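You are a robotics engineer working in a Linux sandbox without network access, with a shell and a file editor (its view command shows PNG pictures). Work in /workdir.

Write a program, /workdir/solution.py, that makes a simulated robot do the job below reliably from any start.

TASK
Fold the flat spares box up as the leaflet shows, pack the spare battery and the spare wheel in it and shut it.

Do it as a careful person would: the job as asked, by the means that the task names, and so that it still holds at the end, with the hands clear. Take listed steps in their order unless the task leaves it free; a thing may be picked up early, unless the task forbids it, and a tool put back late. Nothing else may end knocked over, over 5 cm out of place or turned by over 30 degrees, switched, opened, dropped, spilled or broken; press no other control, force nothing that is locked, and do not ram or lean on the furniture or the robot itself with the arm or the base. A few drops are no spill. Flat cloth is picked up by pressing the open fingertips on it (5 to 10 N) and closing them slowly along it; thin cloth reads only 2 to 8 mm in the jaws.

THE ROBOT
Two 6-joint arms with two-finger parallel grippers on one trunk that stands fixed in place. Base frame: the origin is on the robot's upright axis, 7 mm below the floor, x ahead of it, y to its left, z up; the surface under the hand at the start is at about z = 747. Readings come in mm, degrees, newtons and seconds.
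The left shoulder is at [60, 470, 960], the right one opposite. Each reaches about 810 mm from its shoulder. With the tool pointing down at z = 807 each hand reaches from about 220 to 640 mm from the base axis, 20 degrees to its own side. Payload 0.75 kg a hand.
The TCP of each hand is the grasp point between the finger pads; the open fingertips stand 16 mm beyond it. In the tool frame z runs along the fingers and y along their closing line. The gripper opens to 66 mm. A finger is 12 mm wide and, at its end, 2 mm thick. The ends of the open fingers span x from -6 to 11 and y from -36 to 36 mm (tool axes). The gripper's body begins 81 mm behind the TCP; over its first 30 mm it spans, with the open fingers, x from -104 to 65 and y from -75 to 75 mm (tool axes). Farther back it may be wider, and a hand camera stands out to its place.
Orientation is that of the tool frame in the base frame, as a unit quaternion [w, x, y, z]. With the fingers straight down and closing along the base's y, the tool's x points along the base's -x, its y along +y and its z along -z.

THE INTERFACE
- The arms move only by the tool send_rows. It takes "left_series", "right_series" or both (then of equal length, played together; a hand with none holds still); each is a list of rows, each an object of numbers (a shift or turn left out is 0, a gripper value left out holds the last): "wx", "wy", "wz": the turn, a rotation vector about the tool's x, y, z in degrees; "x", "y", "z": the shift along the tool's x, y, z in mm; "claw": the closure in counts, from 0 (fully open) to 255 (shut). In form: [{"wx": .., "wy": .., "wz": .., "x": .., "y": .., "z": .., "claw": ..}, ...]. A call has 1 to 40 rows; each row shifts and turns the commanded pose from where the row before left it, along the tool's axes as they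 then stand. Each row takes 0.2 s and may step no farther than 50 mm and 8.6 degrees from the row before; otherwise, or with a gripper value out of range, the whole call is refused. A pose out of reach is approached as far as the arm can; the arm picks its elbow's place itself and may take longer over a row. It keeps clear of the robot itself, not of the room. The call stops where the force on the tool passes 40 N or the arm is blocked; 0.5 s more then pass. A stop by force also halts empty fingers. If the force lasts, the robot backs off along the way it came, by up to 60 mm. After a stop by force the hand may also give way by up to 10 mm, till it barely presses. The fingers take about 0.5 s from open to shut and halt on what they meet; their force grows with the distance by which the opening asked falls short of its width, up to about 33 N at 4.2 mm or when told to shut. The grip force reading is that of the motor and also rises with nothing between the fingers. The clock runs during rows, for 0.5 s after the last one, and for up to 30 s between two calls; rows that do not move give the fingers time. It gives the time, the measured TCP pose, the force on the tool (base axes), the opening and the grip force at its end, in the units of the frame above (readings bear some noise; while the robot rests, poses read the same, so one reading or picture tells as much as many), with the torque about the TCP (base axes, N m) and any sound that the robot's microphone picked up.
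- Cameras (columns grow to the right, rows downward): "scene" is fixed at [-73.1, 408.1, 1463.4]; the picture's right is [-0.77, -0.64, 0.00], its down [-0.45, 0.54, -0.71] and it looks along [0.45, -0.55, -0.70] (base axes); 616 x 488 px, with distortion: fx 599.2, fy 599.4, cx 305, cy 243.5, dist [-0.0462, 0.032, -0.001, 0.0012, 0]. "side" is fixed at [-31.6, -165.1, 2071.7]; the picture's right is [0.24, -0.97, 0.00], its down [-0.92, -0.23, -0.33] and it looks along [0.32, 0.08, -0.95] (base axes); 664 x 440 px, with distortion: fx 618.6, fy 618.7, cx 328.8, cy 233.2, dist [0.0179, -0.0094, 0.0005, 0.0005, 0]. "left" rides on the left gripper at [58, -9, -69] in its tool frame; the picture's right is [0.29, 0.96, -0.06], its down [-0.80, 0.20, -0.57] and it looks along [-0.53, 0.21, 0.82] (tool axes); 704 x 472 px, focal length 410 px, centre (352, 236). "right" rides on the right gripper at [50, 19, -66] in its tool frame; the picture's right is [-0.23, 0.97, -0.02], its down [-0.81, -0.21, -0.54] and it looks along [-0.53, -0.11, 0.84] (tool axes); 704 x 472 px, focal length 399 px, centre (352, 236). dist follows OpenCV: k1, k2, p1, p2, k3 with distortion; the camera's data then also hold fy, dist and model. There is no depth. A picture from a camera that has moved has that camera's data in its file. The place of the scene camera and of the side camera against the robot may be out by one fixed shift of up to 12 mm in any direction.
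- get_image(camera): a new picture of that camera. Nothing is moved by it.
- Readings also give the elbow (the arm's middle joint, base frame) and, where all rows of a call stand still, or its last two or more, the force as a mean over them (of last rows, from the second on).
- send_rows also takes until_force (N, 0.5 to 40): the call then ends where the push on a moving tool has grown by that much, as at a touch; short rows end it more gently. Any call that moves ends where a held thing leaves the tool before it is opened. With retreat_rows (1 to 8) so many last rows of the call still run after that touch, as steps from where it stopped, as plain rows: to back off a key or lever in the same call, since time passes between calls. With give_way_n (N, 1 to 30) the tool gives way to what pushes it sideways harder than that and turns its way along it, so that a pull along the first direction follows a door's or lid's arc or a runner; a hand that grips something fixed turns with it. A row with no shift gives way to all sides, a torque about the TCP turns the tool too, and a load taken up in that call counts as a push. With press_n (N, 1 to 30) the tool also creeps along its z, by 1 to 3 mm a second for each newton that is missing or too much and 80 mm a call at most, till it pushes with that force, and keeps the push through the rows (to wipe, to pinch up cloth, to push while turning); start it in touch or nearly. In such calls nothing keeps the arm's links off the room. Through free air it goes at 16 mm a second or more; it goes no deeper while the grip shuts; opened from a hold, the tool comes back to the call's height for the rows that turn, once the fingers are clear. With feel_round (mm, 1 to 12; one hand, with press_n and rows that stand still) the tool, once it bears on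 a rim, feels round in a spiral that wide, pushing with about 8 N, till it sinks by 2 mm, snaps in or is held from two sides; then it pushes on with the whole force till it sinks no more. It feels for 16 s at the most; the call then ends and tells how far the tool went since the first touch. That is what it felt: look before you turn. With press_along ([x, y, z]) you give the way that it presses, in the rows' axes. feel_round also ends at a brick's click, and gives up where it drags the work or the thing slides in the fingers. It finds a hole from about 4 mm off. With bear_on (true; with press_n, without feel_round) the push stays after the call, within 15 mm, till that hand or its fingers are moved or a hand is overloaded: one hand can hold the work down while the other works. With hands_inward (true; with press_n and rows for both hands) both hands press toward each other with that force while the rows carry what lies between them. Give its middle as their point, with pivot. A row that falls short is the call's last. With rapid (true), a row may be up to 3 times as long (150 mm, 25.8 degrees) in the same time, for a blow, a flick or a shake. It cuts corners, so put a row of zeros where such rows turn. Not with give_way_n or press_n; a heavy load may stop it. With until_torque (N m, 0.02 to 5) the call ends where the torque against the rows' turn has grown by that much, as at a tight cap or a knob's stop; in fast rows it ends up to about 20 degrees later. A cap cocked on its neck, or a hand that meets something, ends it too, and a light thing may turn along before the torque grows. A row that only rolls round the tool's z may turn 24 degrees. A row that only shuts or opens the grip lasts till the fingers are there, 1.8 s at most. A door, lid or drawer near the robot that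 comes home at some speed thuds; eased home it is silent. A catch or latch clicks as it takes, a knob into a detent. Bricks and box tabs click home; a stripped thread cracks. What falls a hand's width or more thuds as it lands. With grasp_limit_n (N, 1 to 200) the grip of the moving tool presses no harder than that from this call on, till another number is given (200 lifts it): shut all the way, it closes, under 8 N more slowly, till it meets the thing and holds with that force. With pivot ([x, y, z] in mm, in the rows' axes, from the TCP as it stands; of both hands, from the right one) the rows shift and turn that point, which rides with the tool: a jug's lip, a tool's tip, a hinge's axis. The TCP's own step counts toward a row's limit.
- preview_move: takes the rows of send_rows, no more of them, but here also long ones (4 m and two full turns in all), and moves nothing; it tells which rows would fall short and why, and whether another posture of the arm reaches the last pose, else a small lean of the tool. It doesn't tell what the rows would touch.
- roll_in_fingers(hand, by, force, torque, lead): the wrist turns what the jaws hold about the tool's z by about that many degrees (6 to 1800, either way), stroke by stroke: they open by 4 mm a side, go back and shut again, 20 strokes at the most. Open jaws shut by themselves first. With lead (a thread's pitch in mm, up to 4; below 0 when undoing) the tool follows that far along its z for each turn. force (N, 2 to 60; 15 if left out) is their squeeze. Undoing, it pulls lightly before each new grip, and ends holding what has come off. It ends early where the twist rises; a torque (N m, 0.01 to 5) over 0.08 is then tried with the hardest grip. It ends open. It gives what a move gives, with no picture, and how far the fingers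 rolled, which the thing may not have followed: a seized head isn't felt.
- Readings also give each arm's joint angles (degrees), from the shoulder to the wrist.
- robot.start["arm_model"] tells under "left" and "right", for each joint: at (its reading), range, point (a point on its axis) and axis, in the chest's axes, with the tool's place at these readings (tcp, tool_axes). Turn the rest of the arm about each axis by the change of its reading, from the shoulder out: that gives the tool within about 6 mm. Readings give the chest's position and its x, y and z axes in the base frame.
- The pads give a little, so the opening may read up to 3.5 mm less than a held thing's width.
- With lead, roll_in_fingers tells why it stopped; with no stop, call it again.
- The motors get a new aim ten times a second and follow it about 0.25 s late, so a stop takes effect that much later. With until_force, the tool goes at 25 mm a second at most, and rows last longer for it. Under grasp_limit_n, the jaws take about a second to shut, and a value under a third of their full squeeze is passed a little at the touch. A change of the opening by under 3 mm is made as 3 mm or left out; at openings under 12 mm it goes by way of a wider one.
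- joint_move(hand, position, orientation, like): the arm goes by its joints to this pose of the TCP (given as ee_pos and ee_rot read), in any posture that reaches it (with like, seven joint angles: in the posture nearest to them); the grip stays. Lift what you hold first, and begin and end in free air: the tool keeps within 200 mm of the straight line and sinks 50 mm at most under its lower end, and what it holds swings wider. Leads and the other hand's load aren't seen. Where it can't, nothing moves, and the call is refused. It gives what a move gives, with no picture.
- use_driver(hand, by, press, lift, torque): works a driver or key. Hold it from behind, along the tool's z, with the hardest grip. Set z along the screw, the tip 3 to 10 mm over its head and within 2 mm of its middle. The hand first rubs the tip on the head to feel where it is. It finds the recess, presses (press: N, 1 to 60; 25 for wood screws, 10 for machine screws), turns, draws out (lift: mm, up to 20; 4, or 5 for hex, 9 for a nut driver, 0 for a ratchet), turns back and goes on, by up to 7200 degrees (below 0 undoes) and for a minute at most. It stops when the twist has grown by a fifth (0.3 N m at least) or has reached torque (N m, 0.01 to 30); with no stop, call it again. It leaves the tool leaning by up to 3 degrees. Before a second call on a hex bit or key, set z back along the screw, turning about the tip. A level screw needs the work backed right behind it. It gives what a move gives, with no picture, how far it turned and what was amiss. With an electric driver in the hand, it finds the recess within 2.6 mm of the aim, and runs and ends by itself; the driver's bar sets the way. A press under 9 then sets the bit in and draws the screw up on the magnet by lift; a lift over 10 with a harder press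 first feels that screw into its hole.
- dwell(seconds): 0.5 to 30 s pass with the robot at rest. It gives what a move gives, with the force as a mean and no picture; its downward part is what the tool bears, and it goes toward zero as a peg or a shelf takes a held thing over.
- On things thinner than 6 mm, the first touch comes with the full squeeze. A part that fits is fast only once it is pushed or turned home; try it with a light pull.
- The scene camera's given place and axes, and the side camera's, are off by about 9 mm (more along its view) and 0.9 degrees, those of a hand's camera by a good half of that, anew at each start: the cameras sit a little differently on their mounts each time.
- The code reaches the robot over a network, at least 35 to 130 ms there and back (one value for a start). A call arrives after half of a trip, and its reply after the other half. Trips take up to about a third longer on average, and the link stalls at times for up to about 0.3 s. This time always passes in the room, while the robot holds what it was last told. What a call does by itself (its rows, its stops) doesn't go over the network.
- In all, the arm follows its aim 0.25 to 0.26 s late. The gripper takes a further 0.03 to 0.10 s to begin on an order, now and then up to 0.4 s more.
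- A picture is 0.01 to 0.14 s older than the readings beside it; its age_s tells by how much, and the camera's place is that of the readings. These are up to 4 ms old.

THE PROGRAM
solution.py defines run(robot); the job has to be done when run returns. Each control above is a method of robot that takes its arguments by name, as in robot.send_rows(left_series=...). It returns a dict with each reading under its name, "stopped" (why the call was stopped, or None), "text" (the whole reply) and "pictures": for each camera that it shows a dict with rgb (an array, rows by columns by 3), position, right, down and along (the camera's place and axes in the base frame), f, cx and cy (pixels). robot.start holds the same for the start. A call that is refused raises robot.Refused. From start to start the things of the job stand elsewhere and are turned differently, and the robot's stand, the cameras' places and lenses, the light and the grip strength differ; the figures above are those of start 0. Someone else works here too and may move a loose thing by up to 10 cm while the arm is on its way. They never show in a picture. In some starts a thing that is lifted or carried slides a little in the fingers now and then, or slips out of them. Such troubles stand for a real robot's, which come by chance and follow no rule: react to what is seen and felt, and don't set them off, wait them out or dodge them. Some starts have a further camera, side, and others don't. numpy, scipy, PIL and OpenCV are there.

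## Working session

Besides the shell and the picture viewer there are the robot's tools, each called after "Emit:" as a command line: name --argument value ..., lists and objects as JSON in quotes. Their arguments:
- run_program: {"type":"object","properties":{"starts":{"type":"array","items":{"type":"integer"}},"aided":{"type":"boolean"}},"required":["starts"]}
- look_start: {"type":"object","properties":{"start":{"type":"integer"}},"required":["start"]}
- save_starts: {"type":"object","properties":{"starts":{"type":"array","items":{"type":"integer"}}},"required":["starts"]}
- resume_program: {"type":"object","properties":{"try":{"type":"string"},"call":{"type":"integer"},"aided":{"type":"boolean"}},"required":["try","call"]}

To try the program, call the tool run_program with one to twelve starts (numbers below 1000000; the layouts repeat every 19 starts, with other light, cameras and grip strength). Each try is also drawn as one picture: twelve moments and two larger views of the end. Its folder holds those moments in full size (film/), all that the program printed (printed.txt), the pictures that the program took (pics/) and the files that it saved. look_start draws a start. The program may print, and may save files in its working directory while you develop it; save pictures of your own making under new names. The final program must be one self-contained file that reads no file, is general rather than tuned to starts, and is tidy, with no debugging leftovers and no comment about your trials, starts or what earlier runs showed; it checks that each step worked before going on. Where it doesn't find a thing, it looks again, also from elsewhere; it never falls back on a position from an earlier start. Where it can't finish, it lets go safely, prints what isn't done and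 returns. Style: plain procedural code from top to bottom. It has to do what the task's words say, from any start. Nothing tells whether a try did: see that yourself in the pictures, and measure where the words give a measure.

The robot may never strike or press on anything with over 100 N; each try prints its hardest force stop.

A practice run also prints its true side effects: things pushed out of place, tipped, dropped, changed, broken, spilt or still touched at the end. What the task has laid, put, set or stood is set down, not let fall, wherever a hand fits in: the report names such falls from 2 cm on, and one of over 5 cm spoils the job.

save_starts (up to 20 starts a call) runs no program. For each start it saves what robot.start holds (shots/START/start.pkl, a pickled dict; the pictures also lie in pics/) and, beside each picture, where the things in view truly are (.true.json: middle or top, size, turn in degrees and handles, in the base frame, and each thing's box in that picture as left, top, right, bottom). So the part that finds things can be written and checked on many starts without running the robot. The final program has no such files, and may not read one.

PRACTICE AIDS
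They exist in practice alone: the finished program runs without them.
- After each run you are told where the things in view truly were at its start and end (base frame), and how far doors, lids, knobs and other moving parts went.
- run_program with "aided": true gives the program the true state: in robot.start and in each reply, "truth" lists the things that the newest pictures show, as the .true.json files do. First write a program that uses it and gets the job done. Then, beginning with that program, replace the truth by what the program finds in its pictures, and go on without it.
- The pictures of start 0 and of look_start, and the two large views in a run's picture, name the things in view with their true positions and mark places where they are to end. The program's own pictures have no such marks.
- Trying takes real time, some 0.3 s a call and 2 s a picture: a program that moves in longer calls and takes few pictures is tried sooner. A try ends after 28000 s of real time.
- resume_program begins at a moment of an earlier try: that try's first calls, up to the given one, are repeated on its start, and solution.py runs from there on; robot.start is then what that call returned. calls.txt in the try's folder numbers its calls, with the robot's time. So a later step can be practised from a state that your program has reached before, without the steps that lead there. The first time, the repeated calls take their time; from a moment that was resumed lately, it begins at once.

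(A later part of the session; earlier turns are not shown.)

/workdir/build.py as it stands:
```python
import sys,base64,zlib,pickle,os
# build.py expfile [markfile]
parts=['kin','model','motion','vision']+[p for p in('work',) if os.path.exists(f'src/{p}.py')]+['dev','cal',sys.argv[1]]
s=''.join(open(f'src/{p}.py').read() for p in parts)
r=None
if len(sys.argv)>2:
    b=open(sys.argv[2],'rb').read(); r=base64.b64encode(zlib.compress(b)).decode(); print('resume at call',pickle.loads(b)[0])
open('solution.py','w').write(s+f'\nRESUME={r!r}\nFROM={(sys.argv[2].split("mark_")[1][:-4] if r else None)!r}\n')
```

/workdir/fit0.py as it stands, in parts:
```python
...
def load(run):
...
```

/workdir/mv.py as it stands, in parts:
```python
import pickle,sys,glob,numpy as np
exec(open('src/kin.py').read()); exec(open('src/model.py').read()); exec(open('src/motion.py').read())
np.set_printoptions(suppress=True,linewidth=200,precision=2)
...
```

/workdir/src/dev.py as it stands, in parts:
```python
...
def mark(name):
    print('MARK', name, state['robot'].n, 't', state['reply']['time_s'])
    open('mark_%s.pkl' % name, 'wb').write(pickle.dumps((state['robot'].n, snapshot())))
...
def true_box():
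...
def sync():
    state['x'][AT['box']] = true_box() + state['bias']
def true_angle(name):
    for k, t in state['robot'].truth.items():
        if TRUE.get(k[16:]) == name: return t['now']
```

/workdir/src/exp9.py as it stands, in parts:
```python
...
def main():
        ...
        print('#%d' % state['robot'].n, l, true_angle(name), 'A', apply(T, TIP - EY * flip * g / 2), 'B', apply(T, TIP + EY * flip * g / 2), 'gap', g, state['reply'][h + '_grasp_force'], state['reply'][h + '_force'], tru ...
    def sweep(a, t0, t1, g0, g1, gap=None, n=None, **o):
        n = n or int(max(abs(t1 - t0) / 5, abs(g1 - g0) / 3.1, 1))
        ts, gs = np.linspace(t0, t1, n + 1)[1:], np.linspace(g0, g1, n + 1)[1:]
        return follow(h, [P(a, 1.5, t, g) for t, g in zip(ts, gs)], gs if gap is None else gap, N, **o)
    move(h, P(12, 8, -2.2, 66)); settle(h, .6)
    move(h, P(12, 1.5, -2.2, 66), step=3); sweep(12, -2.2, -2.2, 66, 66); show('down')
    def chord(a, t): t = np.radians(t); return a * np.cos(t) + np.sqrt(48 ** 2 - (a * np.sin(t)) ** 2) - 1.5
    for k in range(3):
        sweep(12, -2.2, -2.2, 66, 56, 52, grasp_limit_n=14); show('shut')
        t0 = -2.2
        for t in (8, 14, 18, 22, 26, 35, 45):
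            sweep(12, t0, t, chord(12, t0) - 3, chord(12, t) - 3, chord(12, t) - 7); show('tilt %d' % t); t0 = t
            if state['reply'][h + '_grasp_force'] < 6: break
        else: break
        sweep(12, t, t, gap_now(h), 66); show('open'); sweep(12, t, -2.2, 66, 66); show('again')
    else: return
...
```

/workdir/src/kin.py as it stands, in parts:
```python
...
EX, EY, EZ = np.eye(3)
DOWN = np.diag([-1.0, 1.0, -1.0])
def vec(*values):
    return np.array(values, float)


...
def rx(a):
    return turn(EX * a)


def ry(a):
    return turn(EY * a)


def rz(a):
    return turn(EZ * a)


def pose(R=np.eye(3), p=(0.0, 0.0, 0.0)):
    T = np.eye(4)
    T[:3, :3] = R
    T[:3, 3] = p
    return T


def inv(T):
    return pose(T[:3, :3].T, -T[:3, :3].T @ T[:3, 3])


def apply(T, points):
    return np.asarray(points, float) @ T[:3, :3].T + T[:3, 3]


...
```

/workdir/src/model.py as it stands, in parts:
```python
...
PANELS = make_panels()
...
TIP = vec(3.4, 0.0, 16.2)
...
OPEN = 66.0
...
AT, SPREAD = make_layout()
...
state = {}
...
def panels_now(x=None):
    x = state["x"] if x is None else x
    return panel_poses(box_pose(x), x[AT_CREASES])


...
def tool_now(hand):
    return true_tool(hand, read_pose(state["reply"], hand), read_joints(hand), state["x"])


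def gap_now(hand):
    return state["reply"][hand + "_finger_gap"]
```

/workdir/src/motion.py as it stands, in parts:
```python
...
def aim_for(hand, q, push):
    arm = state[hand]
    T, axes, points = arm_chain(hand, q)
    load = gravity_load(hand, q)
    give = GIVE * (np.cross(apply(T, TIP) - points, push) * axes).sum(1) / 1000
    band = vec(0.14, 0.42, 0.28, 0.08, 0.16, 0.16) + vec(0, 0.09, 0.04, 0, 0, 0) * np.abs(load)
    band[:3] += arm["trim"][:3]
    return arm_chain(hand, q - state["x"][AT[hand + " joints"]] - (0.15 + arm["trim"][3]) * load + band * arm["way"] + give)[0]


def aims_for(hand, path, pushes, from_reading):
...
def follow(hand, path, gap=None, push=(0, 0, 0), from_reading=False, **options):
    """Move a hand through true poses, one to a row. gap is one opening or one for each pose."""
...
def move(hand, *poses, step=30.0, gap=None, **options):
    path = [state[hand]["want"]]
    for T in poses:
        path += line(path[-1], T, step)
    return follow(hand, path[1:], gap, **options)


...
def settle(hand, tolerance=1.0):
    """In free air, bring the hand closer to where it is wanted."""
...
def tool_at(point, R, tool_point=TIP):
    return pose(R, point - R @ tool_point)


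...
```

View /workdir/start0/pics/000_scene.png

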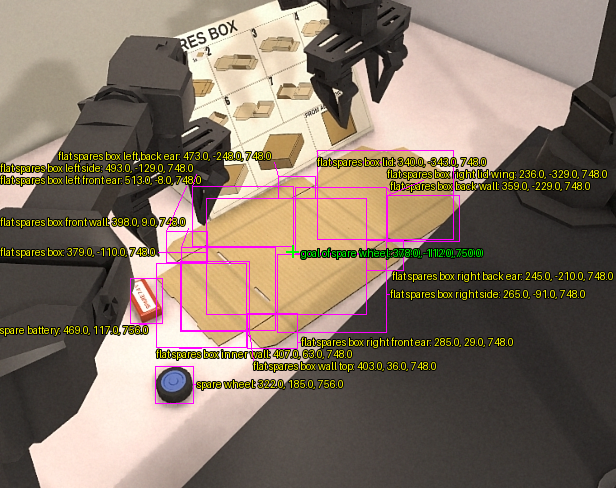

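```bash
cd /workdir && python3 - <<'E'
import json
t=json.load(open('shots/10/pics/000_scene.true.json'))
print(type(t))
for x in (t if isinstance(t,list) else t['things']):
    print(json.dumps(x)[:420])
E
```

```text
<class 'dict'>
{"name": "flat spares box", "centre": [390.0, -187.0, 735.0], "size": [183.0, 193.0, 3.0], "yaw": 179.0, "tilt": 0, "foot_top_z": [734.0, 737.0], "box": [208, 201, 355, 315]}
{"name": "spare battery", "centre": [449.0, 105.0, 743.0], "size": [70.0, 34.0, 19.0], "yaw": -31.0, "tilt": 0, "foot_top_z": [734.0, 753.0], "box": [225, 134, 262, 153]}
{"name": "flat spares box inside", "top": [390.0, -189.0, 737.0], "size": [156.0, 156.0], "yaw": 179.0}
{"name": "spare wheel", "centre": [343.0, 54.0, 743.0], "size": [53.0, 53.0, 17.0], "yaw": -85.0, "tilt": 0, "foot_top_z": [734.0, 751.0], "box": [188, 163, 217, 187]}
{"name": "flat spares box right side", "centre": [274.0, -185.0, 735.0], "moves": "turns", "axis": [0.02, 1.0, 0.0], "pivot": [298.0, -186.0, 735.0], "now": 0.0, "shut_open": [90.0, 0.0], "box": [183, 235, 250, 327]}
{"name": "flat spares box right front ear", "centre": [276.0, -63.0, 735.0], "handles": [[281.0, -40.0, 735.0]], "moves": "turns", "axis": [1.0, -0.02, 0.0], "pivot": [275.0, -92.0, 735.0], "now": -0.0, "shut_open": [90.0, 0.0], "box": [176, 213, 207, 243]}
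{"name": "flat spares box front wall", "centre": [392.0, -66.0, 735.0], "moves": "turns", "axis": [1.0, -0.02, 0.0], "pivot": [391.0, -90.0, 735.0], "now": -0.0, "shut_open": [90.0, 0.0], "box": [198, 184, 303, 234]}
{"name": "flat spares box wall top", "centre": [392.0, -39.0, 735.0], "moves": "turns", "axis": [1.0, -0.02, 0.0], "pivot": [392.0, -42.0, 735.0], "now": -0.0, "shut_open": [90.0, 0.0], "box": [200, 184, 290, 215]}
{"name": "flat spares box right back ear", "centre": [272.0, -305.0, 735.0], "handles": [[276.0, -326.0, 735.0]], "moves": "turns", "axis": [-1.0, 0.02, 0.0], "pivot": [272.0, -278.0, 735.0], "now": 0.0, "shut_open": [90.0, 0.0], "box": [222, 314, 263, 352]}
{"name": "flat spares box back wall", "centre": [388.0, -308.0, 735.0], "moves": "turns", "axis": [-1.0, 0.02, 0.0], "pivot": [388.0, -284.0, 735.0], "now": -0.0, "shut_open": [90.0, 0.0], "box": [251, 274, 370, 340]}
{"name": "flat spares box inner wall", "centre": [392.0, -12.0, 735.0], "handles": [[393.0, 4.0, 735.0]], "moves": "turns", "axis": [1.0, -0.02, 0.0], "pivot": [392.0, -36.0, 735.0], "now": 0.0, "shut_open": [90.0, 0.0], "box": [193, 170, 289, 213]}
{"name": "flat spares box left side", "centre": [505.0, -189.0, 735.0], "moves": "turns", "axis": [-0.02, -1.0, 0.0], "pivot": [481.0, -189.0, 735.0], "now": 0.0, "shut_open": [90.0, 0.0], "box": [304, 194, 379, 273]}
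{"name": "flat spares box left front ear", "centre": [507.0, -66.0, 735.0], "handles": [[498.0, -44.0, 735.0]], "moves": "turns", "axis": [1.0, -0.02, 0.0], "pivot": [507.0, -96.0, 735.0], "now": -0.0, "shut_open": [90.0, 0.0], "box": [292, 177, 326, 202]}
{"name": "flat spares box left back ear", "centre": [503.0, -309.0, 735.0], "handles": [[493.0, -329.0, 735.0]], "moves": "turns", "axis": [-1.0, 0.02, 0.0], "pivot": [504.0, -282.0, 735.0], "now": 0.0, "shut_open": [90.0, 0.0], "box": [356, 263, 391, 297]}
{"name": "flat spares box right lid wing", "centre": [280.0, -425.0, 735.0], "handles": [[267.0, -436.0, 735.0]], "moves": "turns", "axis": [0.02, 1.0, 0.0], "pivot": [299.0, -422.0, 735.0], "now": 0.0, "shut_open": [90.0, 0.0], "box": [254, 341, 320, 444]}
{"name": "flat spares box lid", "centre": [386.0, -423.0, 735.0], "moves": "turns", "axis": [-1.0, 0.02, 0.0], "pivot": [387.0, -332.0, 735.0], "now": 0.0, "shut_open": [90.0, 0.0], "box": [266, 296, 434, 445]}
```

```bash
cd /workdir && ls pics | head -50; cat mont.py
```

```text
a.png
b.png
m_scene0.png
m_scene1.png
m_side0.png
m_side1.png
import sys
from PIL import Image, ImageDraw
# usage: mont.py out cols scale [-r] files
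out,cols,sc=sys.argv[1],int(sys.argv[2]),float(sys.argv[3]); fs=sys.argv[4:]
rot=fs[0]=='-r'
if rot: fs=fs[1:]
ims=[]
for f in fs:
    im=Image.open(f).convert('RGB')
    if rot and ('left' in f or 'right' in f): im=im.rotate(180)
    im=im.resize((int(im.width*sc),int(im.height*sc)),Image.LANCZOS)
    ImageDraw.Draw(im).text((3,3),f.split('/')[-1],fill=(0,255,0)); ims.append(im)
w=max(i.width for i in ims);h=max(i.height for i in ims)
W=Image.new('RGB',(w*cols,h*((len(ims)+cols-1)//cols)))
for i,im in enumerate(ims): W.paste(im,(w*(i%cols),h*(i//cols)))
W.save(out)
```

```bash
cd /workdir && cat > src/exp10.py <<'E'
def crease_frame(name, along=0.0):
    parent, point, out, _ = PANELS[name]
    v = np.cross(EZ, -out)
    return panels_now()[parent] @ pose(np.c_[-out, v, EZ], point + v * along)
def pinch_pose(C, a, z, tilt, gap, lean, flip):
    R = ry(tilt) @ rx(lean) @ rz(90 * flip) @ DOWN
    return C @ tool_at(vec(a, 0, z), R, TIP - EY * flip * gap / 2 + EX * 5 * np.clip(-R[2, 0] * 20, -1, 1))
def sin(a): return np.sin(np.radians(a))
def cos(a): return np.cos(np.radians(a))
def stroke(h, name, along, W, flip, top=50, N=15):
    state['robot'].get_image(camera='scene'); sync()
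    C = crease_frame(name, along); rest = true_angle(name)
    a = min(OPEN - 5 - W * cos(rest) + 0.1 * W * sin(rest), 0.75 * W)
    def P(t, g, z=1.5): return pinch_pose(C, a, z, t, g, 0, flip)
    def show(l):
        T = inv(C) @ tool_now(h); g = gap_now(h)
        print('#%d' % state['robot'].n, l, true_angle(name), 'A', apply(T, TIP - EY * flip * g / 2), 'B', apply(T, TIP + EY * flip * g / 2), 'gap %.1f/%.1f' % (g, state[h]['gap']), state['reply'][h + '_grasp_force'], state['reply'][h + '_force'], true_box())
    def sweep(ts, gs, squeeze=0, N=N):
        ts, gs = np.broadcast_arrays(ts, gs)
        path = [P(t, g) for t, g in zip(ts, gs)]
        return follow(h, path + path[-1:], np.r_[state[h]['gap'], gs - squeeze], -EZ * N)
    def steps(g0, g1): return np.linspace(g0, g1, max(int(abs(g1 - g0) / 3.1), 1) + 1)[1:]
    t0 = -2.2 if rest < 5 else 2
    h0 = W * sin(rest - max(t0, 0))
    def span(t): return a * cos(t) + np.sqrt(W ** 2 - np.minimum(h0 + a * sin(t), 0.9 * W) ** 2) - 0.1 * h0
    print('--- stroke', name, 'rest', rest, 'a', a)
    move(h, P(t0, 66, 60)); move(h, P(t0, 66, 8), step=15); settle(h, .6)
    move(h, P(t0, 66), step=3); sweep([t0], 66); show('down')
    sweep(t0, steps(66, span(t0) - 3), 3); show('shut')
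    for ts in np.linspace(t0, top, 16)[1:].reshape(5, 3):
        sweep(ts, span(ts) - 3 - ts / 20, 4); show('tilt %d' % ts[-1])
    if rest > 20:
        for gs in np.array_split(steps(gap_now(h), 14), 3):
            if len(gs): sweep(top, gs, 3); show('close')
            if gap_now(h) > gs[-1] + 4: break
    sweep(top, steps(gap_now(h), 66), N=10); show('open')
    move(h, P(top, 66, 30), P(0, 66, 70), step=10); show('up')
def main():
    state['robot'].get_image(camera='scene'); state['bias'] = state['x'][AT['box']] - true_box()
    for name, along, W, flip in (('near side', -20, 48, 1), ('far side', 20, 48, -1)):
        for k in range(5):
            stroke('right', name, along, W, flip)
            if true_angle(name) > 80: break
    mark('sides')
E
python3 build.py exp10 runs/006_start10/mark_cal.pkl
```

```text
resume at call 45
```

Emit:
resume_program --try "006_start10" --call 45 --aided true

```text
start 10: the program ran to its end; ended at 330 s after 162 calls; force stops 0; side effects: none; picture: runs/024_start10/film.png
truly, at the start (base frame, mm): flat spares box middle [390.0, -187.0, 735.0], turned 179.0 degrees; spare battery middle [449.0, 105.0, 743.0], turned -31.0 degrees; flat spares box inside top [390.0, -189.0, 737.0], turned 179.0 degrees; spare wheel middle [343.0, 54.0, 743.0], turned -85.0 degrees; flat spares box right side middle [274.0, -185.0, 735.0], turned to 0.0 degrees (shut 90.0, open 0.0); flat spares box right front ear middle [276.0, -63.0, 735.0], turned to -0.0 degrees (shut 90.0, open 0.0); flat spares box front wall middle [392.0, -66.0, 735.0], turned to -0.0 degrees (shut 90.0, open 0.0); flat spares box wall top middle [392.0, -39.0, 735.0], turned to -0.0 degrees (shut 90.0, open 0.0); flat spares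 box right back ear middle [272.0, -305.0, 735.0], turned to 0.0 degrees (shut 90.0, open 0.0); flat spares box back wall middle [388.0, -308.0, 735.0], turned to -0.0 degrees (shut 90.0, open 0.0); flat spares box inner wall middle [392.0, -12.0, 735.0], turned to 0.0 degrees (shut 90.0, open 0.0); flat spares box left side middle [505.0, -189.0, 735.0], turned to 0.0 degrees (shut 90.0, open 0.0); flat spares box left front ear middle [507.0, -66.0, 735.0], turned to -0.0 degrees (shut 90.0, open 0.0); flat spares box left back ear middle [503.0, -309.0, 735.0], turned to 0.0 degrees (shut 90.0, open 0.0); flat spares box right lid wing middle [280.0, -425.0, 735.0], turned to 0.0 degrees (shut 90.0, open 0.0); flat spares box lid middle [386.0, -423.0, 735.0], turned to 0.0 degrees (shut 90.0, open 0.0)
truly, at the end (base frame, mm): flat spares box middle [329.0, -186.0, 736.0], turned 176.0 degrees; spare battery middle [449.0, 105.0, 743.0], turned -31.0 degrees; flat spares box inside top [329.0, -188.0, 737.0], turned 176.0 degrees; spare wheel middle [343.0, 54.0, 743.0], turned -85.0 degrees; flat spares box left side middle [445.0, -194.0, 736.0], turned to 0.1 degrees (shut 90.0, open 0.0); flat spares box left back ear middle [436.0, -314.0, 736.0], turned to 0.0 degrees (shut 90.0, open 0.0); flat spares box left front ear middle [453.0, -72.0, 736.0], turned to 0.1 degrees (shut 90.0, open 0.0); flat spares box back wall middle [320.0, -306.0, 735.0], turned to -0.0 degrees (shut 90.0, open 0.0); flat spares box front wall middle [338.0, -65.0, 736.0], turned to 0.0 degrees (shut 90.0, open 0.0); flat spares box wall top middle [340.0, -38.0, 736.0], turned to 0.1 degrees (shut 90.0, open 0.0); flat spares box inner wall middle [342.0, -11.0, 736.0],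 turned to 0.2 degrees (shut 90.0, open 0.0); flat spares box left lid wing middle [417.0, -433.0, 736.0], turned to 0.2 degrees (shut 90.0, open 0.0); flat spares box right side middle [214.0, -178.0, 740.0], turned to 10.3 degrees (shut 90.0, open 0.0); flat spares box lid middle [312.0, -422.0, 735.0], turned to 0.0 degrees (shut 90.0, open 0.0); flat spares box right back ear middle [206.0, -297.0, 740.0], turned to -0.1 degrees (shut 90.0, open 0.0); spares box leaflet middle [688.0, -343.0, 867.0], turned -88.0 degrees
truly, parts that move: flat spares box right side turns from 90 (shut) to 0 (open) degrees: 0 at the start, 0 to 30 on the way, 10.3 at the end; flat spares box right front ear turns from 90 (shut) to 0 (open) degrees: -0 at the start, -0 to 0.3 on the way, 0.1 at the end; flat spares box front wall turns from 90 (shut) to 0 (open) degrees: -0 at the start, -0 to 0.5 on the way, 0 at the end; flat spares box wall top turns from 90 (shut) to 0 (open) degrees: -0 at the start, -0 to 0.2 on the way, 0.1 at the end; flat spares box right back ear turns from 90 (shut) to 0 (open) degrees: 0 at the start, -0.1 to 0 on the way, -0.1 at the end; flat spares box back wall turns from 90 (shut) to 0 (open) degrees: -0 at the start, -2.1 to 0.2 on the way, -0 at the end; flat spares box inner wall turns from 90 (shut) to 0 (open) degrees: 0 at the start, 0 to 0.2 on the way, 0.2 at the end; flat spares box left side turns from 90 (shut) to 0 (open) degrees: 0 at the start, 0 to 11.8 on the way, 0.1 at the end
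```

```bash
cd /workdir && cat $(ls -d runs/* | tail -1)/out.txt | cut -c1-200
```

```text
--- stroke near side rest 0.0 a 13.0
#53 down 0.0 A [12.7  1.   1.3] B [-53.    1.2  -1.3] gap 65.8/66.0 0.1 [1.6, -0.1, 22.0] [ 389.6 -187.     0.    -0.8]
#54 shut 0.6 A [11.8  0.9  1.6] B [-47.7   1.   -0.5] gap 59.5/55.0 10.4 [-5.3, -4.1, 24.6] [ 388.8 -186.8    0.    -0.6]
#55 tilt 8 13.4 A [11.7  0.8  1.7] B [-46.5   0.9  10.1] gap 58.8/53.4 9.1 [-8.3, -7.2, 19.9] [ 389.2 -186.8    0.    -0.6]
#56 tilt 18 1.3 A [11.4  1.1  2.4] B [-37.8   0.8  18.5] gap 51.7/52.2 0.2 [-4.7, -5.3, 17.4] [ 388.8 -186.8    0.    -0.6]
#57 tilt 29 1.3 A [11.4  1.1  2.4] B [-33.1   0.9  26.8] gap 50.8/50.5 0.1 [-7.1, -4.7, 19.9] [ 388.8 -186.8    0.    -0.6]
#58 tilt 39 1.3 A [11.6  1.3  2.5] B [-26.9   1.2  34. ] gap 49.7/48.3 0.1 [-7.1, -5.8, 20.2] [ 388.8 -186.6    0.    -0.8]
#59 tilt 50 1.3 A [11.5  1.1  3.5] B [-16.5   1.2  36.6] gap 43.4/45.8 0.1 [-7.4, -5.1, 20.0] [ 388.4 -186.6    0.    -0.9]
#60 open 1.3 A [12.3  1.3  3.5] B [-28.9   1.5  51.9] gap 63.5/66.0 0.1 [7.5, 5.4, 5.9] [ 388.8 -186.2    0.    -0.6]
#61 up 1.3 A [12.5  3.  69.8] B [-53.1   3.4  70. ] gap 65.6/66.0 0.1 [7.3, 7.3, -2.6] [ 388.8 -186.2    0.    -0.6]
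--- stroke near side rest 1.3 a 13.121253953659833
#70 down 1.3 A [13.1  0.2  1.4] B [-52.2   0.1  -1.3] gap 65.3/66.0 0.2 [-3.1, -0.9, 24.4] [ 388.8 -186.2    0.    -0.6]
#71 shut 1.5 A [12.6  0.3  1.6] B [-47.4  -0.2  -0.7] gap 60.0/55.0 10.5 [-2.8, 0.1, 19.0] [ 388.2 -186.2    0.    -0.6]
#72 tilt 8 14.8 A [12.7  0.2  1.9] B [-46.   -0.4  10.3] gap 59.3/53.4 10.9 [-7.8, -4.7, 19.0] [ 388.8 -186.2    0.    -0.6]
#73 tilt 18 3.4 A [ 9.  -0.2  2.3] B [-39.1  -0.5  18.7] gap 50.8/52.1 0.0 [-6.9, -4.6, 16.8] [ 391.2 -186.2    0.    -0.6]
#74 tilt 29 3.4 A [ 9.  -0.2  2.6] B [-34.2  -0.1  27. ] gap 49.6/50.3 0.1 [-8.9, -6.1, 20.3] [ 391.2 -186.2    0.    -0.6]
#75 tilt 39 3.4 A [9.3 0.  2.7] B [-28.1   0.   33.9] gap 48.7/48.1 0.1 [-10.6, -6.6, 22.5] [ 391.2 -186.2    0.    -0.6]
#76 tilt 50 3.4 A [ 9.7 -0.2  3.4] B [-17.4  -0.1  35.8] gap 42.2/45.5 0.0 [-8.6, -5.3, 19.8] [ 391.2 -186.2    0.    -0.6]
#77 open 3.4 A [12.   1.2  3.4] B [-29.3   1.3  52.3] gap 64.0/66.0 0.2 [6.6, 5.8, 3.8] [ 393.4 -185.8    0.    -0.8]
#78 up 3.4 A [13.9  0.9 70.3] B [-52.1   1.   70.5] gap 66.0/66.0 0.1 [6.5, 7.4, -3.5] [ 393.6 -185.8    0.    -0.8]
--- stroke near side rest 3.4 a 13.369158852823883
#87 down 3.4 A [12.8 -3.   1.5] B [-52.2  -2.8  -1.2] gap 65.0/66.0 0.2 [0.2, 2.7, 26.8] [ 393.6 -185.8    0.    -0.8]
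#88 shut 3.8 A [12.5 -2.7  1.4] B [-46.9  -2.7  -0.6] gap 59.5/55.0 8.6 [-7.8, -5.7, 22.9] [ 393.2 -185.2    0.    -0.6]
#89 tilt 8 16.8 A [12.4 -2.5  1.8] B [-45.7  -2.6  10.2] gap 58.7/53.3 11.1 [-8.4, -8.4, 21.7] [ 393.8 -185.2    0.    -0.6]
#90 tilt 18 30.0 A [12.3 -2.5  2.2] B [-42.1  -2.5  20.7] gap 57.4/51.9 11.6 [-9.0, -8.6, 21.4] [ 393.8 -185.2    0.    -0.6]
#91 tilt 29 12.6 A [ 8.2 -2.2  2.4] B [-33.1  -2.1  25.7] gap 47.4/50.0 0.1 [-10.1, -6.9, 19.0] [ 400.2 -185.6    0.    -1.1]
#92 tilt 39 12.6 A [ 8.4 -2.1  2.9] B [-27.2  -1.9  32.9] gap 46.6/47.7 0.0 [-11.9, -8.4, 21.2] [ 400.2 -185.6    0.    -1.1]
#93 tilt 50 12.6 A [ 9.  -1.9  2.9] B [-20.2  -1.7  38.5] gap 46.0/45.0 0.1 [-11.8, -8.7, 23.0] [ 400.4 -185.6    0.    -0.9]
#94 open 12.6 A [12.6  0.6  3. ] B [-29.1   0.4  51.8] gap 64.2/66.0 0.0 [10.4, 6.1, 3.5] [ 403.6 -183.     0.    -0.8]
#95 up 12.6 A [11.3 -0.8 69.1] B [-54.2  -0.5  69.4] gap 65.5/66.0 0.0 [6.6, 7.0, -4.5] [ 364.  -184.4    0.    -1.4]
--- stroke near side rest 12.6 a 15.203082985643528
   #104 right hand out of reach, approached as far as the arm can: row 1 (row 1: the arm would meet the robot's body; short by 9.0 mm and 1.0 degrees)
STOPPED None
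#104 down 14.3 A [14.6 -1.2  1.7] B [-50.8  -1.2   4.2] gap 65.4/66.0 0.1 [0.8, 2.2, 7.6] [ 378.  -184.6    0.    -2.9]
#105 shut 14.3 A [13.7 -1.4  1.5] B [-40.4  -1.3   3.4] gap 54.2/55.4 0.1 [-7.2, -8.4, 23.2] [ 377.  -184.6    0.    -2.6]
#106 tilt 11 14.3 A [13.7 -1.4  1.9] B [-39.   -1.3  12.4] gap 53.8/52.9 0.1 [-6.6, -7.3, 23.5] [ 377.  -184.6    0.    -2.6]
#107 tilt 21 14.3 A [13.9 -1.4  2.1] B [-31.9  -1.4  19.7] gap 49.0/51.0 0.0 [-5.8, -7.1, 22.5] [ 377.  -184.4    0.    -2.6]
#108 tilt 30 14.3 A [13.9 -1.2  2.3] B [-27.1  -1.   26.8] gap 47.8/48.7 0.2 [-7.9, -6.9, 21.3] [ 377.  -184.4    0.    -2.6]
#109 tilt 40 14.3 A [14.3 -1.2  2.8] B [-21.2  -0.9  33.1] gap 46.7/45.9 0.0 [-9.5, -8.8, 25.9] [ 377.  -184.4    0.    -2.6]
#110 tilt 50 14.3 A [14.3 -1.1  2.7] B [-11.5  -1.   33.4] gap 40.1/42.8 0.1 [-5.4, -6.7, 21.8] [ 376.6 -184.2    0.    -2.6]
#111 open 14.3 A [15.4 -0.2  3.1] B [-25.5   0.1  51.7] gap 63.6/66.0 0.1 [7.8, 3.9, 6.8] [ 377.8 -183.2    0.    -2.4]
#112 up 14.3 A [14.8 -0.2 65.7] B [-51.2   0.3  66.4] gap 66.0/66.0 0.2 [5.5, 7.0, -4.2] [ 340.6 -182.4    0.    -2.7]
--- stroke near side rest 14.3 a 15.67284015353943
   #115 right hand out of reach, approached as far as the arm can: row 1 (row 1: the arm would meet the robot's body; short by 12.0 mm and 0.0 degrees)
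STOPPED None
   #116 right hand out of reach, approached as far as the arm can: row 1 (row 1: the arm would meet the robot's body; short by 4.0 mm and 0.0 degrees)
STOPPED None
   #117 right hand out of reach, approached as far as the arm can: row 1 (row 1: the arm would meet the robot's body; short by 32.0 mm and 1.0 degrees)
STOPPED None
#117 down 14.3 A [17.3  0.4 57. ] B [-48.7   0.7  59.4] gap 66.0/66.0 0.1 [2.0, 0.8, 3.9] [ 310.  -179.4    0.    -3.9]
   #118 right hand out of reach, approached as far as the arm can: row 1 (row 1: the arm would meet the robot's body; short by 32.0 mm and 1.0 degrees)
STOPPED None
#118 shut 14.3 A [17.3  0.3 57. ] B [-48.7   0.6  59.4] gap 66.0/55.4 0.0 [2.4, 1.8, 4.5] [ 308.2 -179.4    0.    -4. ]
   #119 right hand out of reach, approached as far as the arm can: row 1 (row 1: the arm would meet the robot's body; short by 33.0 mm and 2.0 degrees)
STOPPED None
#119 tilt 11 14.3 A [11.8 -0.2 56.3] B [-43.2   0.1  58.3] gap 55.0/52.8 0.7 [1.9, 3.0, 3.8] [ 306.2 -179.8    0.    -4. ]
#120 tilt 21 7.4 A [ 9.9 -2.5  2.5] B [-36.1  -2.4  20.7] gap 49.4/50.8 0.0 [-8.8, -10.7, 22.1] [ 354.4 -184.     0.    -3.2]
#121 tilt 30 7.4 A [10.3 -2.4  2.9] B [-31.7  -2.2  28.3] gap 49.0/48.3 0.2 [-11.0, -10.2, 20.2] [ 354.4 -184.     0.    -3.2]
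#122 tilt 40 7.4 A [10.3 -1.8  3.3] B [-22.1  -1.4  31.2] gap 42.8/45.4 0.0 [-10.1, -9.9, 18.5] [ 354.4 -183.8    0.    -3.2]
#123 tilt 50 7.4 A [10.8 -1.7  3.6] B [-15.9  -1.3  35.8] gap 41.8/42.1 0.1 [-10.9, -9.8, 21.5] [ 354.4 -183.6    0.    -3.3]
#124 open 8.0 A [14.9  1.2  3.8] B [-26.7   1.6  52.8] gap 64.3/66.0 0.1 [7.7, 4.4, 3.1] [ 358.2 -181.4    0.    -3.5]
#125 up 10.0 A [14.2  1.5 71.6] B [-51.8   1.5  72. ] gap 66.0/66.0 0.1 [5.3, 7.9, -3.3] [ 358.2 -181.4    0.    -3.5]
--- stroke far side rest 0.0 a 13.0
#133 down 0.0 A [14.1  0.7  1.6] B [-51.6   0.7  -1.2] gap 65.8/66.0 0.0 [8.7, 3.5, 20.5] [ 358.2 -181.4    0.    -3.5]
#134 shut 0.6 A [13.5  2.2  1.7] B [-42.3   2.5  -0.4] gap 55.8/55.0 0.1 [3.1, 2.0, -0.7] [ 352.6 -181.8    0.    -3.8]
#135 tilt 8 0.7 A [14.4  2.5  1.8] B [-37.    2.8   8.6] gap 51.8/53.4 0.1 [9.5, 4.9, 7.0] [ 350.8 -181.8    0.    -3.8]
#136 tilt 18 0.7 A [14.7  2.4  2. ] B [-34.2   2.8  17.8] gap 51.4/52.2 0.1 [7.8, 6.2, 5.2] [ 350.8 -181.8    0.    -3.8]
#137 tilt 29 0.7 A [14.3  2.4  2.4] B [-30.5   2.5  27. ] gap 51.1/50.5 0.0 [5.3, 4.3, 7.3] [ 351.  -181.8    0.    -3.7]
#138 tilt 39 0.7 A [13.8  1.8  2.7] B [-21.7   1.7  31.6] gap 45.8/48.3 0.0 [-3.7, -0.6, 21.2] [ 351.4 -181.8    0.    -3.8]
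#139 tilt 50 0.7 A [13.9  1.7  2.9] B [-15.4   1.3  37.2] gap 45.1/45.8 0.1 [-0.8, -0.8, 20.7] [ 351.4 -181.8    0.    -3.8]
#140 open 0.7 A [13.3  1.3  3. ] B [-28.6   0.5  52.1] gap 64.6/66.0 0.0 [-2.7, -3.9, 4.1] [ 352.  -181.6    0.    -3.5]
#141 up 0.5 A [12.2 -0.4 70.3] B [-53.8  -0.4  70.3] gap 66.0/66.0 0.0 [-9.7, -5.8, 0.8] [ 352.  -181.     0.    -3.4]
--- stroke far side rest 0.5 a 13.04371506331197
#150 down 0.5 A [12.6  0.8  1.6] B [-52.9   0.9  -0.7] gap 65.5/66.0 0.0 [7.0, 5.8, 19.6] [ 352.  -181.     0.    -3.4]
#151 shut 1.0 A [11.9  1.7  1.6] B [-44.7   2.   -0.3] gap 56.6/55.0 3.7 [13.3, 7.4, 6.0] [ 348.6 -181.6    0.    -3.3]
#152 tilt 8 -0.0 A [12.5  2.4  2.1] B [-40.    2.7   9.3] gap 53.0/53.4 0.0 [8.8, 6.8, 8.4] [ 347.8 -181.8    0.    -3.6]
#153 tilt 18 0.0 A [12.6  2.4  2.1] B [-37.    2.8  19. ] gap 52.4/52.2 0.0 [9.9, 5.7, 7.8] [ 347.8 -181.8    0.    -3.6]
#154 tilt 29 0.0 A [12.6  2.7  2.5] B [-30.7   2.8  26.4] gap 49.4/50.4 0.2 [6.4, 5.1, 4.4] [ 347.2 -182.     0.    -3.7]
#155 tilt 39 0.0 A [12.6  2.5  2.9] B [-24.9   2.5  34. ] gap 48.7/48.2 0.1 [-0.5, -2.5, 22.2] [ 347.2 -182.     0.    -3.7]
#156 tilt 50 0.0 A [12.3  2.   3.2] B [-15.3   1.8  35.7] gap 42.7/45.7 0.0 [-2.1, -1.2, 23.3] [ 347.8 -182.     0.    -3.7]
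#157 open 0.0 A [12.2  2.   3.4] B [-29.2   1.9  52.7] gap 64.4/66.0 0.1 [-2.5, -3.2, 4.2] [ 348.  -181.6    0.    -3.5]
#158 up 0.0 A [12.8  1.3 68.4] B [-53.2   1.4  68.6] gap 66.0/66.0 0.0 [-10.4, -6.1, 0.8] [ 347.4 -181.6    0.    -3.3]
--- stroke far side rest 0.0 a 13.0
#165 down 0.0 A [14.1 -0.3  1.7] B [-51.4   0.1  -0.6] gap 65.6/66.0 0.0 [2.6, 0.8, 20.8] [ 347.4 -181.6    0.    -3.3]
#166 shut 0.5 A [12.3  0.2  1.8] B [-45.2   0.4  -0.4] gap 57.6/55.0 5.8 [9.4, 4.8, 6.1] [ 344.6 -182.4    0.    -3.3]
#167 tilt 8 -0.0 A [13.5  1.7  1.8] B [-39.    2.2   9. ] gap 53.0/53.4 0.1 [8.8, 6.2, 6.3] [ 341.4 -182.8    0.    -3.8]
#168 tilt 18 -0.0 A [13.5  1.8  2.3] B [-36.6   2.1  18.7] gap 52.7/52.2 0.1 [8.3, 6.2, 7.9] [ 341.4 -182.8    0.    -3.8]
#169 tilt 29 0.0 A [13.6  1.6  2.4] B [-32.    1.8  27.7] gap 52.1/50.5 0.0 [8.9, 6.5, 5.2] [ 341.4 -182.8    0.    -3.8]
#170 tilt 39 0.0 A [14.   1.7  2.7] B [-22.5   1.4  32.2] gap 47.0/48.3 0.1 [1.6, 0.9, 16.7] [ 341.4 -183.     0.    -3.8]
#171 tilt 50 0.0 A [14.   1.5  3. ] B [-15.9   1.4  38.2] gap 46.2/45.8 0.1 [2.9, 3.4, 17.4] [ 341.4 -183.     0.    -3.8]
#172 open 0.0 A [13.8  0.9  3.3] B [-27.9   0.8  52.6] gap 64.6/66.0 0.0 [-1.4, -1.8, 2.0] [ 341.6 -182.8    0.    -3.8]
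#173 up 0.0 A [14.8  1.1 69.4] B [-51.2   1.1  69.7] gap 66.0/66.0 0.1 [-10.0, -7.0, 1.1] [ 341.  -183.2    0.    -3.7]
--- stroke far side rest 0.0 a 13.0
#182 down 0.0 A [12.9 -1.1  1.7] B [-52.4  -1.   -0.6] gap 65.4/66.0 0.1 [11.2, 6.4, 20.1] [ 341.  -183.2    0.    -3.7]
#183 shut 0.2 A [13.   0.3  1.8] B [-43.8   0.5  -0.2] gap 56.9/55.0 4.3 [13.5, 7.3, 6.5] [ 337.  -184.     0.    -3.7]
#184 tilt 8 11.8 A [13.2  0.4  1.9] B [-42.6   0.7   9.7] gap 56.4/53.4 5.6 [11.3, 7.7, 6.8] [ 336.6 -184.     0.    -3.8]
#185 tilt 18 0.0 A [13.6  0.4  2.1] B [-35.8   0.9  18.6] gap 52.1/52.2 0.0 [11.0, 8.4, 5.3] [ 336.4 -184.2    0.    -3.8]
#186 tilt 29 0.0 A [13.6  0.6  2.5] B [-31.6   0.7  27.7] gap 51.8/50.5 0.1 [8.4, 7.1, 4.5] [ 336.4 -184.2    0.    -3.8]
#187 tilt 39 0.0 A [13.4  0.7  2.6] B [-22.8   0.7  32. ] gap 46.6/48.3 0.1 [3.7, 2.4, 14.4] [ 336.6 -184.4    0.    -4. ]
#188 tilt 50 0.0 A [13.9  0.5  3.3] B [-15.9   0.2  38.3] gap 46.0/45.8 0.1 [4.7, 3.6, 15.1] [ 336.6 -184.4    0.    -4. ]
#189 open 0.0 A [13.8  0.8  3.3] B [-27.5   0.4  52.6] gap 64.3/66.0 0.1 [-2.4, -2.3, 4.7] [ 336.4 -184.4    0.    -4. ]
#190 up 0.0 A [14.  -1.9 70.3] B [-51.9  -2.2  70.8] gap 65.9/66.0 0.1 [-9.5, -5.7, 0.5] [ 336.4 -184.4    0.    -4. ]
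--- stroke far side rest 0.0 a 13.0
#199 down 0.0 A [15.7 -1.8  1.5] B [-49.7  -2.   -1. ] gap 65.4/66.0 0.0 [5.8, 3.1, 17.3] [ 336.4 -184.4    0.    -4. ]
#200 shut 0.4 A [14.4  0.3  1.8] B [-42.1   0.4  -0.1] gap 56.5/55.0 2.8 [10.5, 4.5, 4.6] [ 330.  -185.4    0.    -4.1]
#201 tilt 8 0.1 A [14.7  0.9  1.8] B [-37.8   1.1   9.1] gap 53.0/53.4 0.2 [9.1, 6.7, 6.2] [ 329.  -185.6    0.    -4.1]
#202 tilt 18 0.1 A [14.9  0.8  2.1] B [-35.    1.3  18.7] gap 52.6/52.2 0.1 [9.4, 7.2, 5.0] [ 329.  -185.6    0.    -4.1]
#203 tilt 29 0.1 A [14.3  1.   2.5] B [-29.8   0.8  26.9] gap 50.4/50.5 0.2 [6.5, 6.7, 4.2] [ 329.4 -185.6    0.    -4.3]
#204 tilt 39 0.1 A [13.8  0.6  2.9] B [-21.6   0.4  32. ] gap 45.8/48.3 0.0 [-0.7, 0.3, 19.0] [ 329.8 -185.6    0.    -4.1]
#205 tilt 50 0.1 A [14.1  0.5  3. ] B [-15.3   0.5  37.8] gap 45.5/45.8 0.1 [0.5, 2.3, 17.5] [ 330.  -185.6    0.    -4.1]
#206 open 0.1 A [13.9  0.7  3.2] B [-27.7   0.5  52.7] gap 64.6/66.0 0.0 [-3.2, -2.6, 4.3] [ 330.  -185.6    0.    -4.1]
#207 up 0.1 A [14.5  0.2 71. ] B [-51.5  -0.2  71.5] gap 66.0/66.0 0.0 [-9.8, -6.5, 0.8] [ 329.  -186.     0.    -4.3]
MARK sides 207 t 330.4
```

View /workdir/runs/024_start10/film.png

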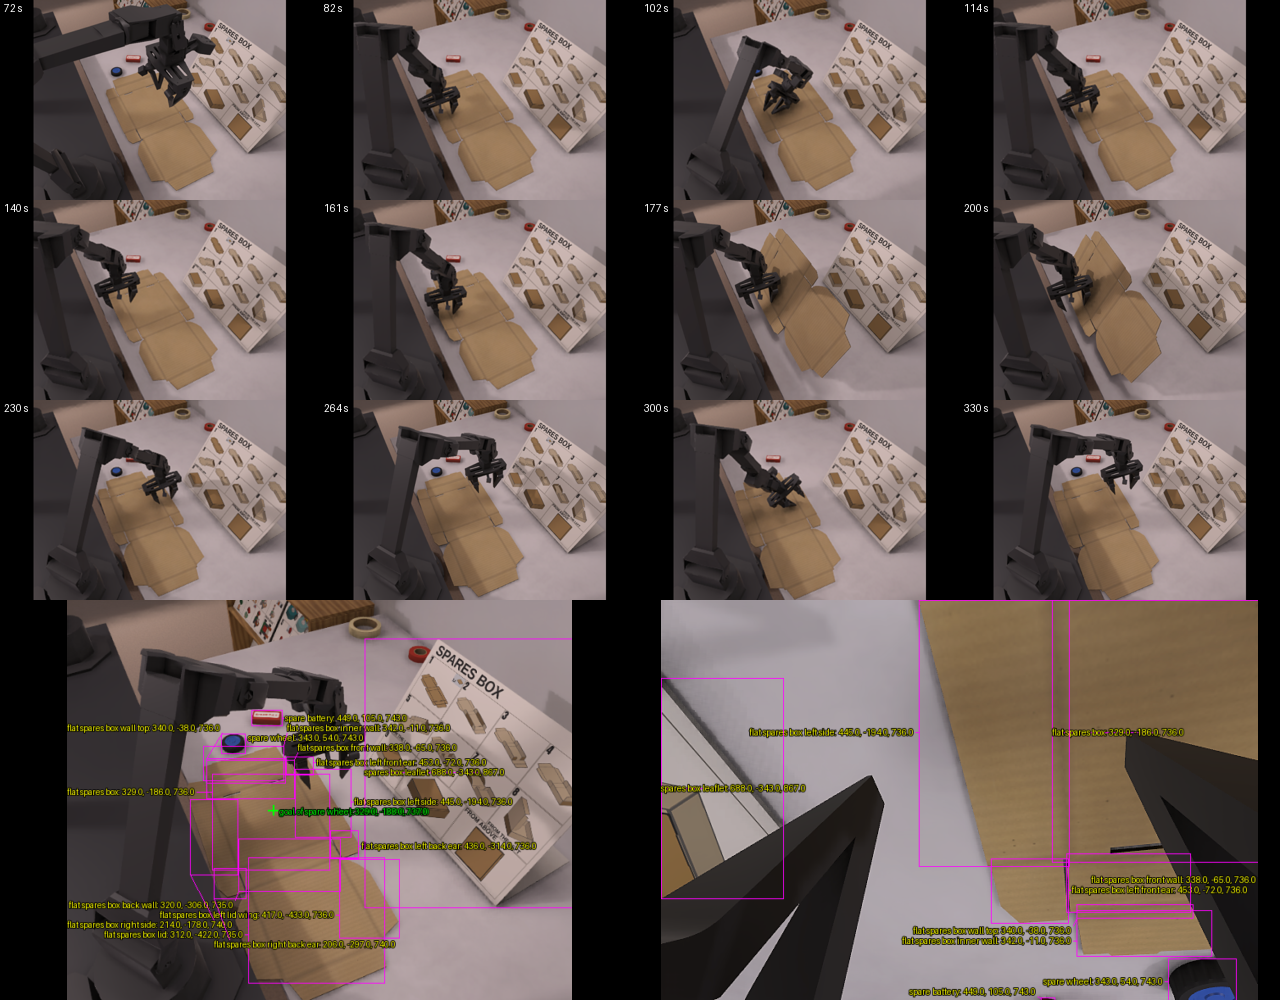

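```bash
cd /workdir && sed -n '48,52p;64,68p' runs/024_start10/calls.txt | cut -c1-300; ls runs/024_start10/film
```

```text
48 77.7 s send_rows
49 79.2 s send_rows
50 80.2 s send_rows
51 81.2 s send_rows
52 82.5 s send_rows
64 109.5 s send_rows
65 110.6 s send_rows
66 111.6 s send_rows
67 112.7 s send_rows
68 113.7 s send_rows
00_72s.png
01_82s.png
02_102s.png
03_114s.png
04_140s.png
05_161s.png
06_177s.png
07_200s.png
08_230s.png
09_264s.png
10_300s.png
11_330s.png
```

```bash
cd /workdir && python3 - <<'E'
s=open('src/motion.py').read()
s=s.replace('''    band[:3] += arm["trim"][:3]
''','''    band[:3] += arm["trim"][:3]
    if np.any(push):
        band[1:3] = 0
''')
open('src/motion.py','w').write(s)
s=open('src/exp10.py').read()
s=s.replace("top=50, N=15","top=50, N=24")
s=s.replace("""    sweep(t0, steps(66, span(t0) - 3), 3); show('shut')
""","""    sweep(t0, steps(66, span(t0) - 2), 4); show('shut')
""")
s=s.replace("sweep(ts, span(ts) - 3 - ts / 20, 4); show('tilt %d' % ts[-1])","sweep(ts, span(ts) - 4, np.clip(4 + ts / 2, 4, 10)); show('tilt %d' % ts[-1])\n        if state['reply'][h + '_grasp_force'] < 2: top = ts[-1]; rest = 0; break")
s=s.replace("N=10); show('open')","N=15); show('open')")
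s=s.replace("range(5):","range(3):")
open('src/exp10.py','w').write(s)
E
python3 build.py exp10 runs/006_start10/mark_cal.pkl
```

```text
resume at call 45
```

Emit:
resume_program --try "006_start10" --call 45 --aided true

```text
start 10: the program ran to its end; ended at 237 s after 83 calls; force stops 0; side effects: none; picture: runs/025_start10/film.png
truly, at the start (base frame, mm): flat spares box middle [390.0, -187.0, 735.0], turned 179.0 degrees; spare battery middle [449.0, 105.0, 743.0], turned -31.0 degrees; flat spares box inside top [390.0, -189.0, 737.0], turned 179.0 degrees; spare wheel middle [343.0, 54.0, 743.0], turned -85.0 degrees; flat spares box right side middle [274.0, -185.0, 735.0], turned to 0.0 degrees (shut 90.0, open 0.0); flat spares box right front ear middle [276.0, -63.0, 735.0], turned to -0.0 degrees (shut 90.0, open 0.0); flat spares box front wall middle [392.0, -66.0, 735.0], turned to -0.0 degrees (shut 90.0, open 0.0); flat spares box wall top middle [392.0, -39.0, 735.0], turned to -0.0 degrees (shut 90.0, open 0.0); flat spares box right back ear middle [272.0, -305.0, 735.0], turned to 0.0 degrees (shut 90.0, open 0.0); flat spares box back wall middle [388.0, -308.0, 735.0], turned to -0.0 degrees (shut 90.0, open 0.0); flat spares box inner wall middle [392.0, -12.0, 735.0], turned to 0.0 degrees (shut 90.0, open 0.0); flat spares box left side middle [505.0, -189.0, 735.0], turned to 0.0 degrees (shut 90.0, open 0.0); flat spares box left front ear middle [507.0, -66.0, 735.0], turned to -0.0 degrees (shut 90.0, open 0.0); flat spares box left back ear middle [503.0, -309.0, 735.0], turned to 0.0 degrees (shut 90.0, open 0.0); flat spares box right lid wing middle [280.0, -425.0, 735.0], turned to 0.0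 degrees (shut 90.0, open 0.0); flat spares box lid middle [386.0, -423.0, 735.0], turned to 0.0 degrees (shut 90.0, open 0.0)
truly, at the end (base frame, mm): flat spares box middle [365.0, -193.0, 736.0], turned 178.0 degrees; spare battery middle [449.0, 105.0, 743.0], turned -31.0 degrees; flat spares box inside top [365.0, -195.0, 737.0], turned 178.0 degrees; spare wheel middle [343.0, 54.0, 743.0], turned -85.0 degrees; flat spares box left side middle [478.0, -197.0, 747.0], turned to 27.6 degrees (shut 90.0, open 0.0); flat spares box left back ear middle [473.0, -317.0, 747.0], turned to 0.1 degrees (shut 90.0, open 0.0); flat spares box left front ear middle [481.0, -74.0, 747.0], turned to 0.0 degrees (shut 90.0, open 0.0); flat spares box back wall middle [361.0, -314.0, 736.0], turned to 0.0 degrees (shut 90.0, open 0.0); flat spares box front wall middle [369.0, -72.0, 736.0], turned to 0.3 degrees (shut 90.0, open 0.0); flat spares box wall top middle [370.0, -45.0, 736.0], turned to -0.0 degrees (shut 90.0, open 0.0); spares box leaflet middle [688.0, -343.0, 867.0], turned -88.0 degrees; flat spares box inner wall middle [370.0, -18.0, 736.0], turned to -0.0 degrees (shut 90.0, open 0.0); flat spares box left lid wing middle [463.0, -436.0, 736.0], turned to 0.0 degrees (shut 90.0, open 0.0); flat spares box right side middle [249.0, -189.0, 736.0], turned to 0.1 degrees (shut 90.0, open 0.0); flat spares box lid middle [357.0, -429.0, 735.0], turned to -0.0 degrees (shut 90.0, open 0.0); flat spares box right back ear middle [245.0, -309.0, 736.0], turned to 0.0 degrees (shut 90.0, open 0.0)
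truly, parts that move: flat spares box right side turns from 90 (shut) to 0 (open) degrees: 0 at the start, 0 to 12.8 on the way, 0.1 at the end; flat spares box right front ear turns from 90 (shut) to 0 (open) degrees: -0 at the start, -0 to 0.2 on the way, 0.2 at the end; flat spares box front wall turns from 90 (shut) to 0 (open) degrees: -0 at the start, -0 to 0.3 on the way, 0.3 at the end; flat spares box wall top turns from 90 (shut) to 0 (open) degrees: -0 at the start, -0 to -0 on the way, -0 at the end; flat spares box right back ear turns from 90 (shut) to 0 (open) degrees: 0 at the start, 0 to 0.1 on the way, 0 at the end; flat spares box back wall turns from 90 (shut) to 0 (open) degrees: -0 at the start, -0 to 0.1 on the way, 0 at the end; flat spares box inner wall turns from 90 (shut) to 0 (open) degrees: 0 at the start, 0 to 0 on the way, -0 at the end; flat spares box left side turns from 90 (shut) to 0 (open) degrees: 0 at the start, 0 to 59.4 on the way, 27.6 at the end
```

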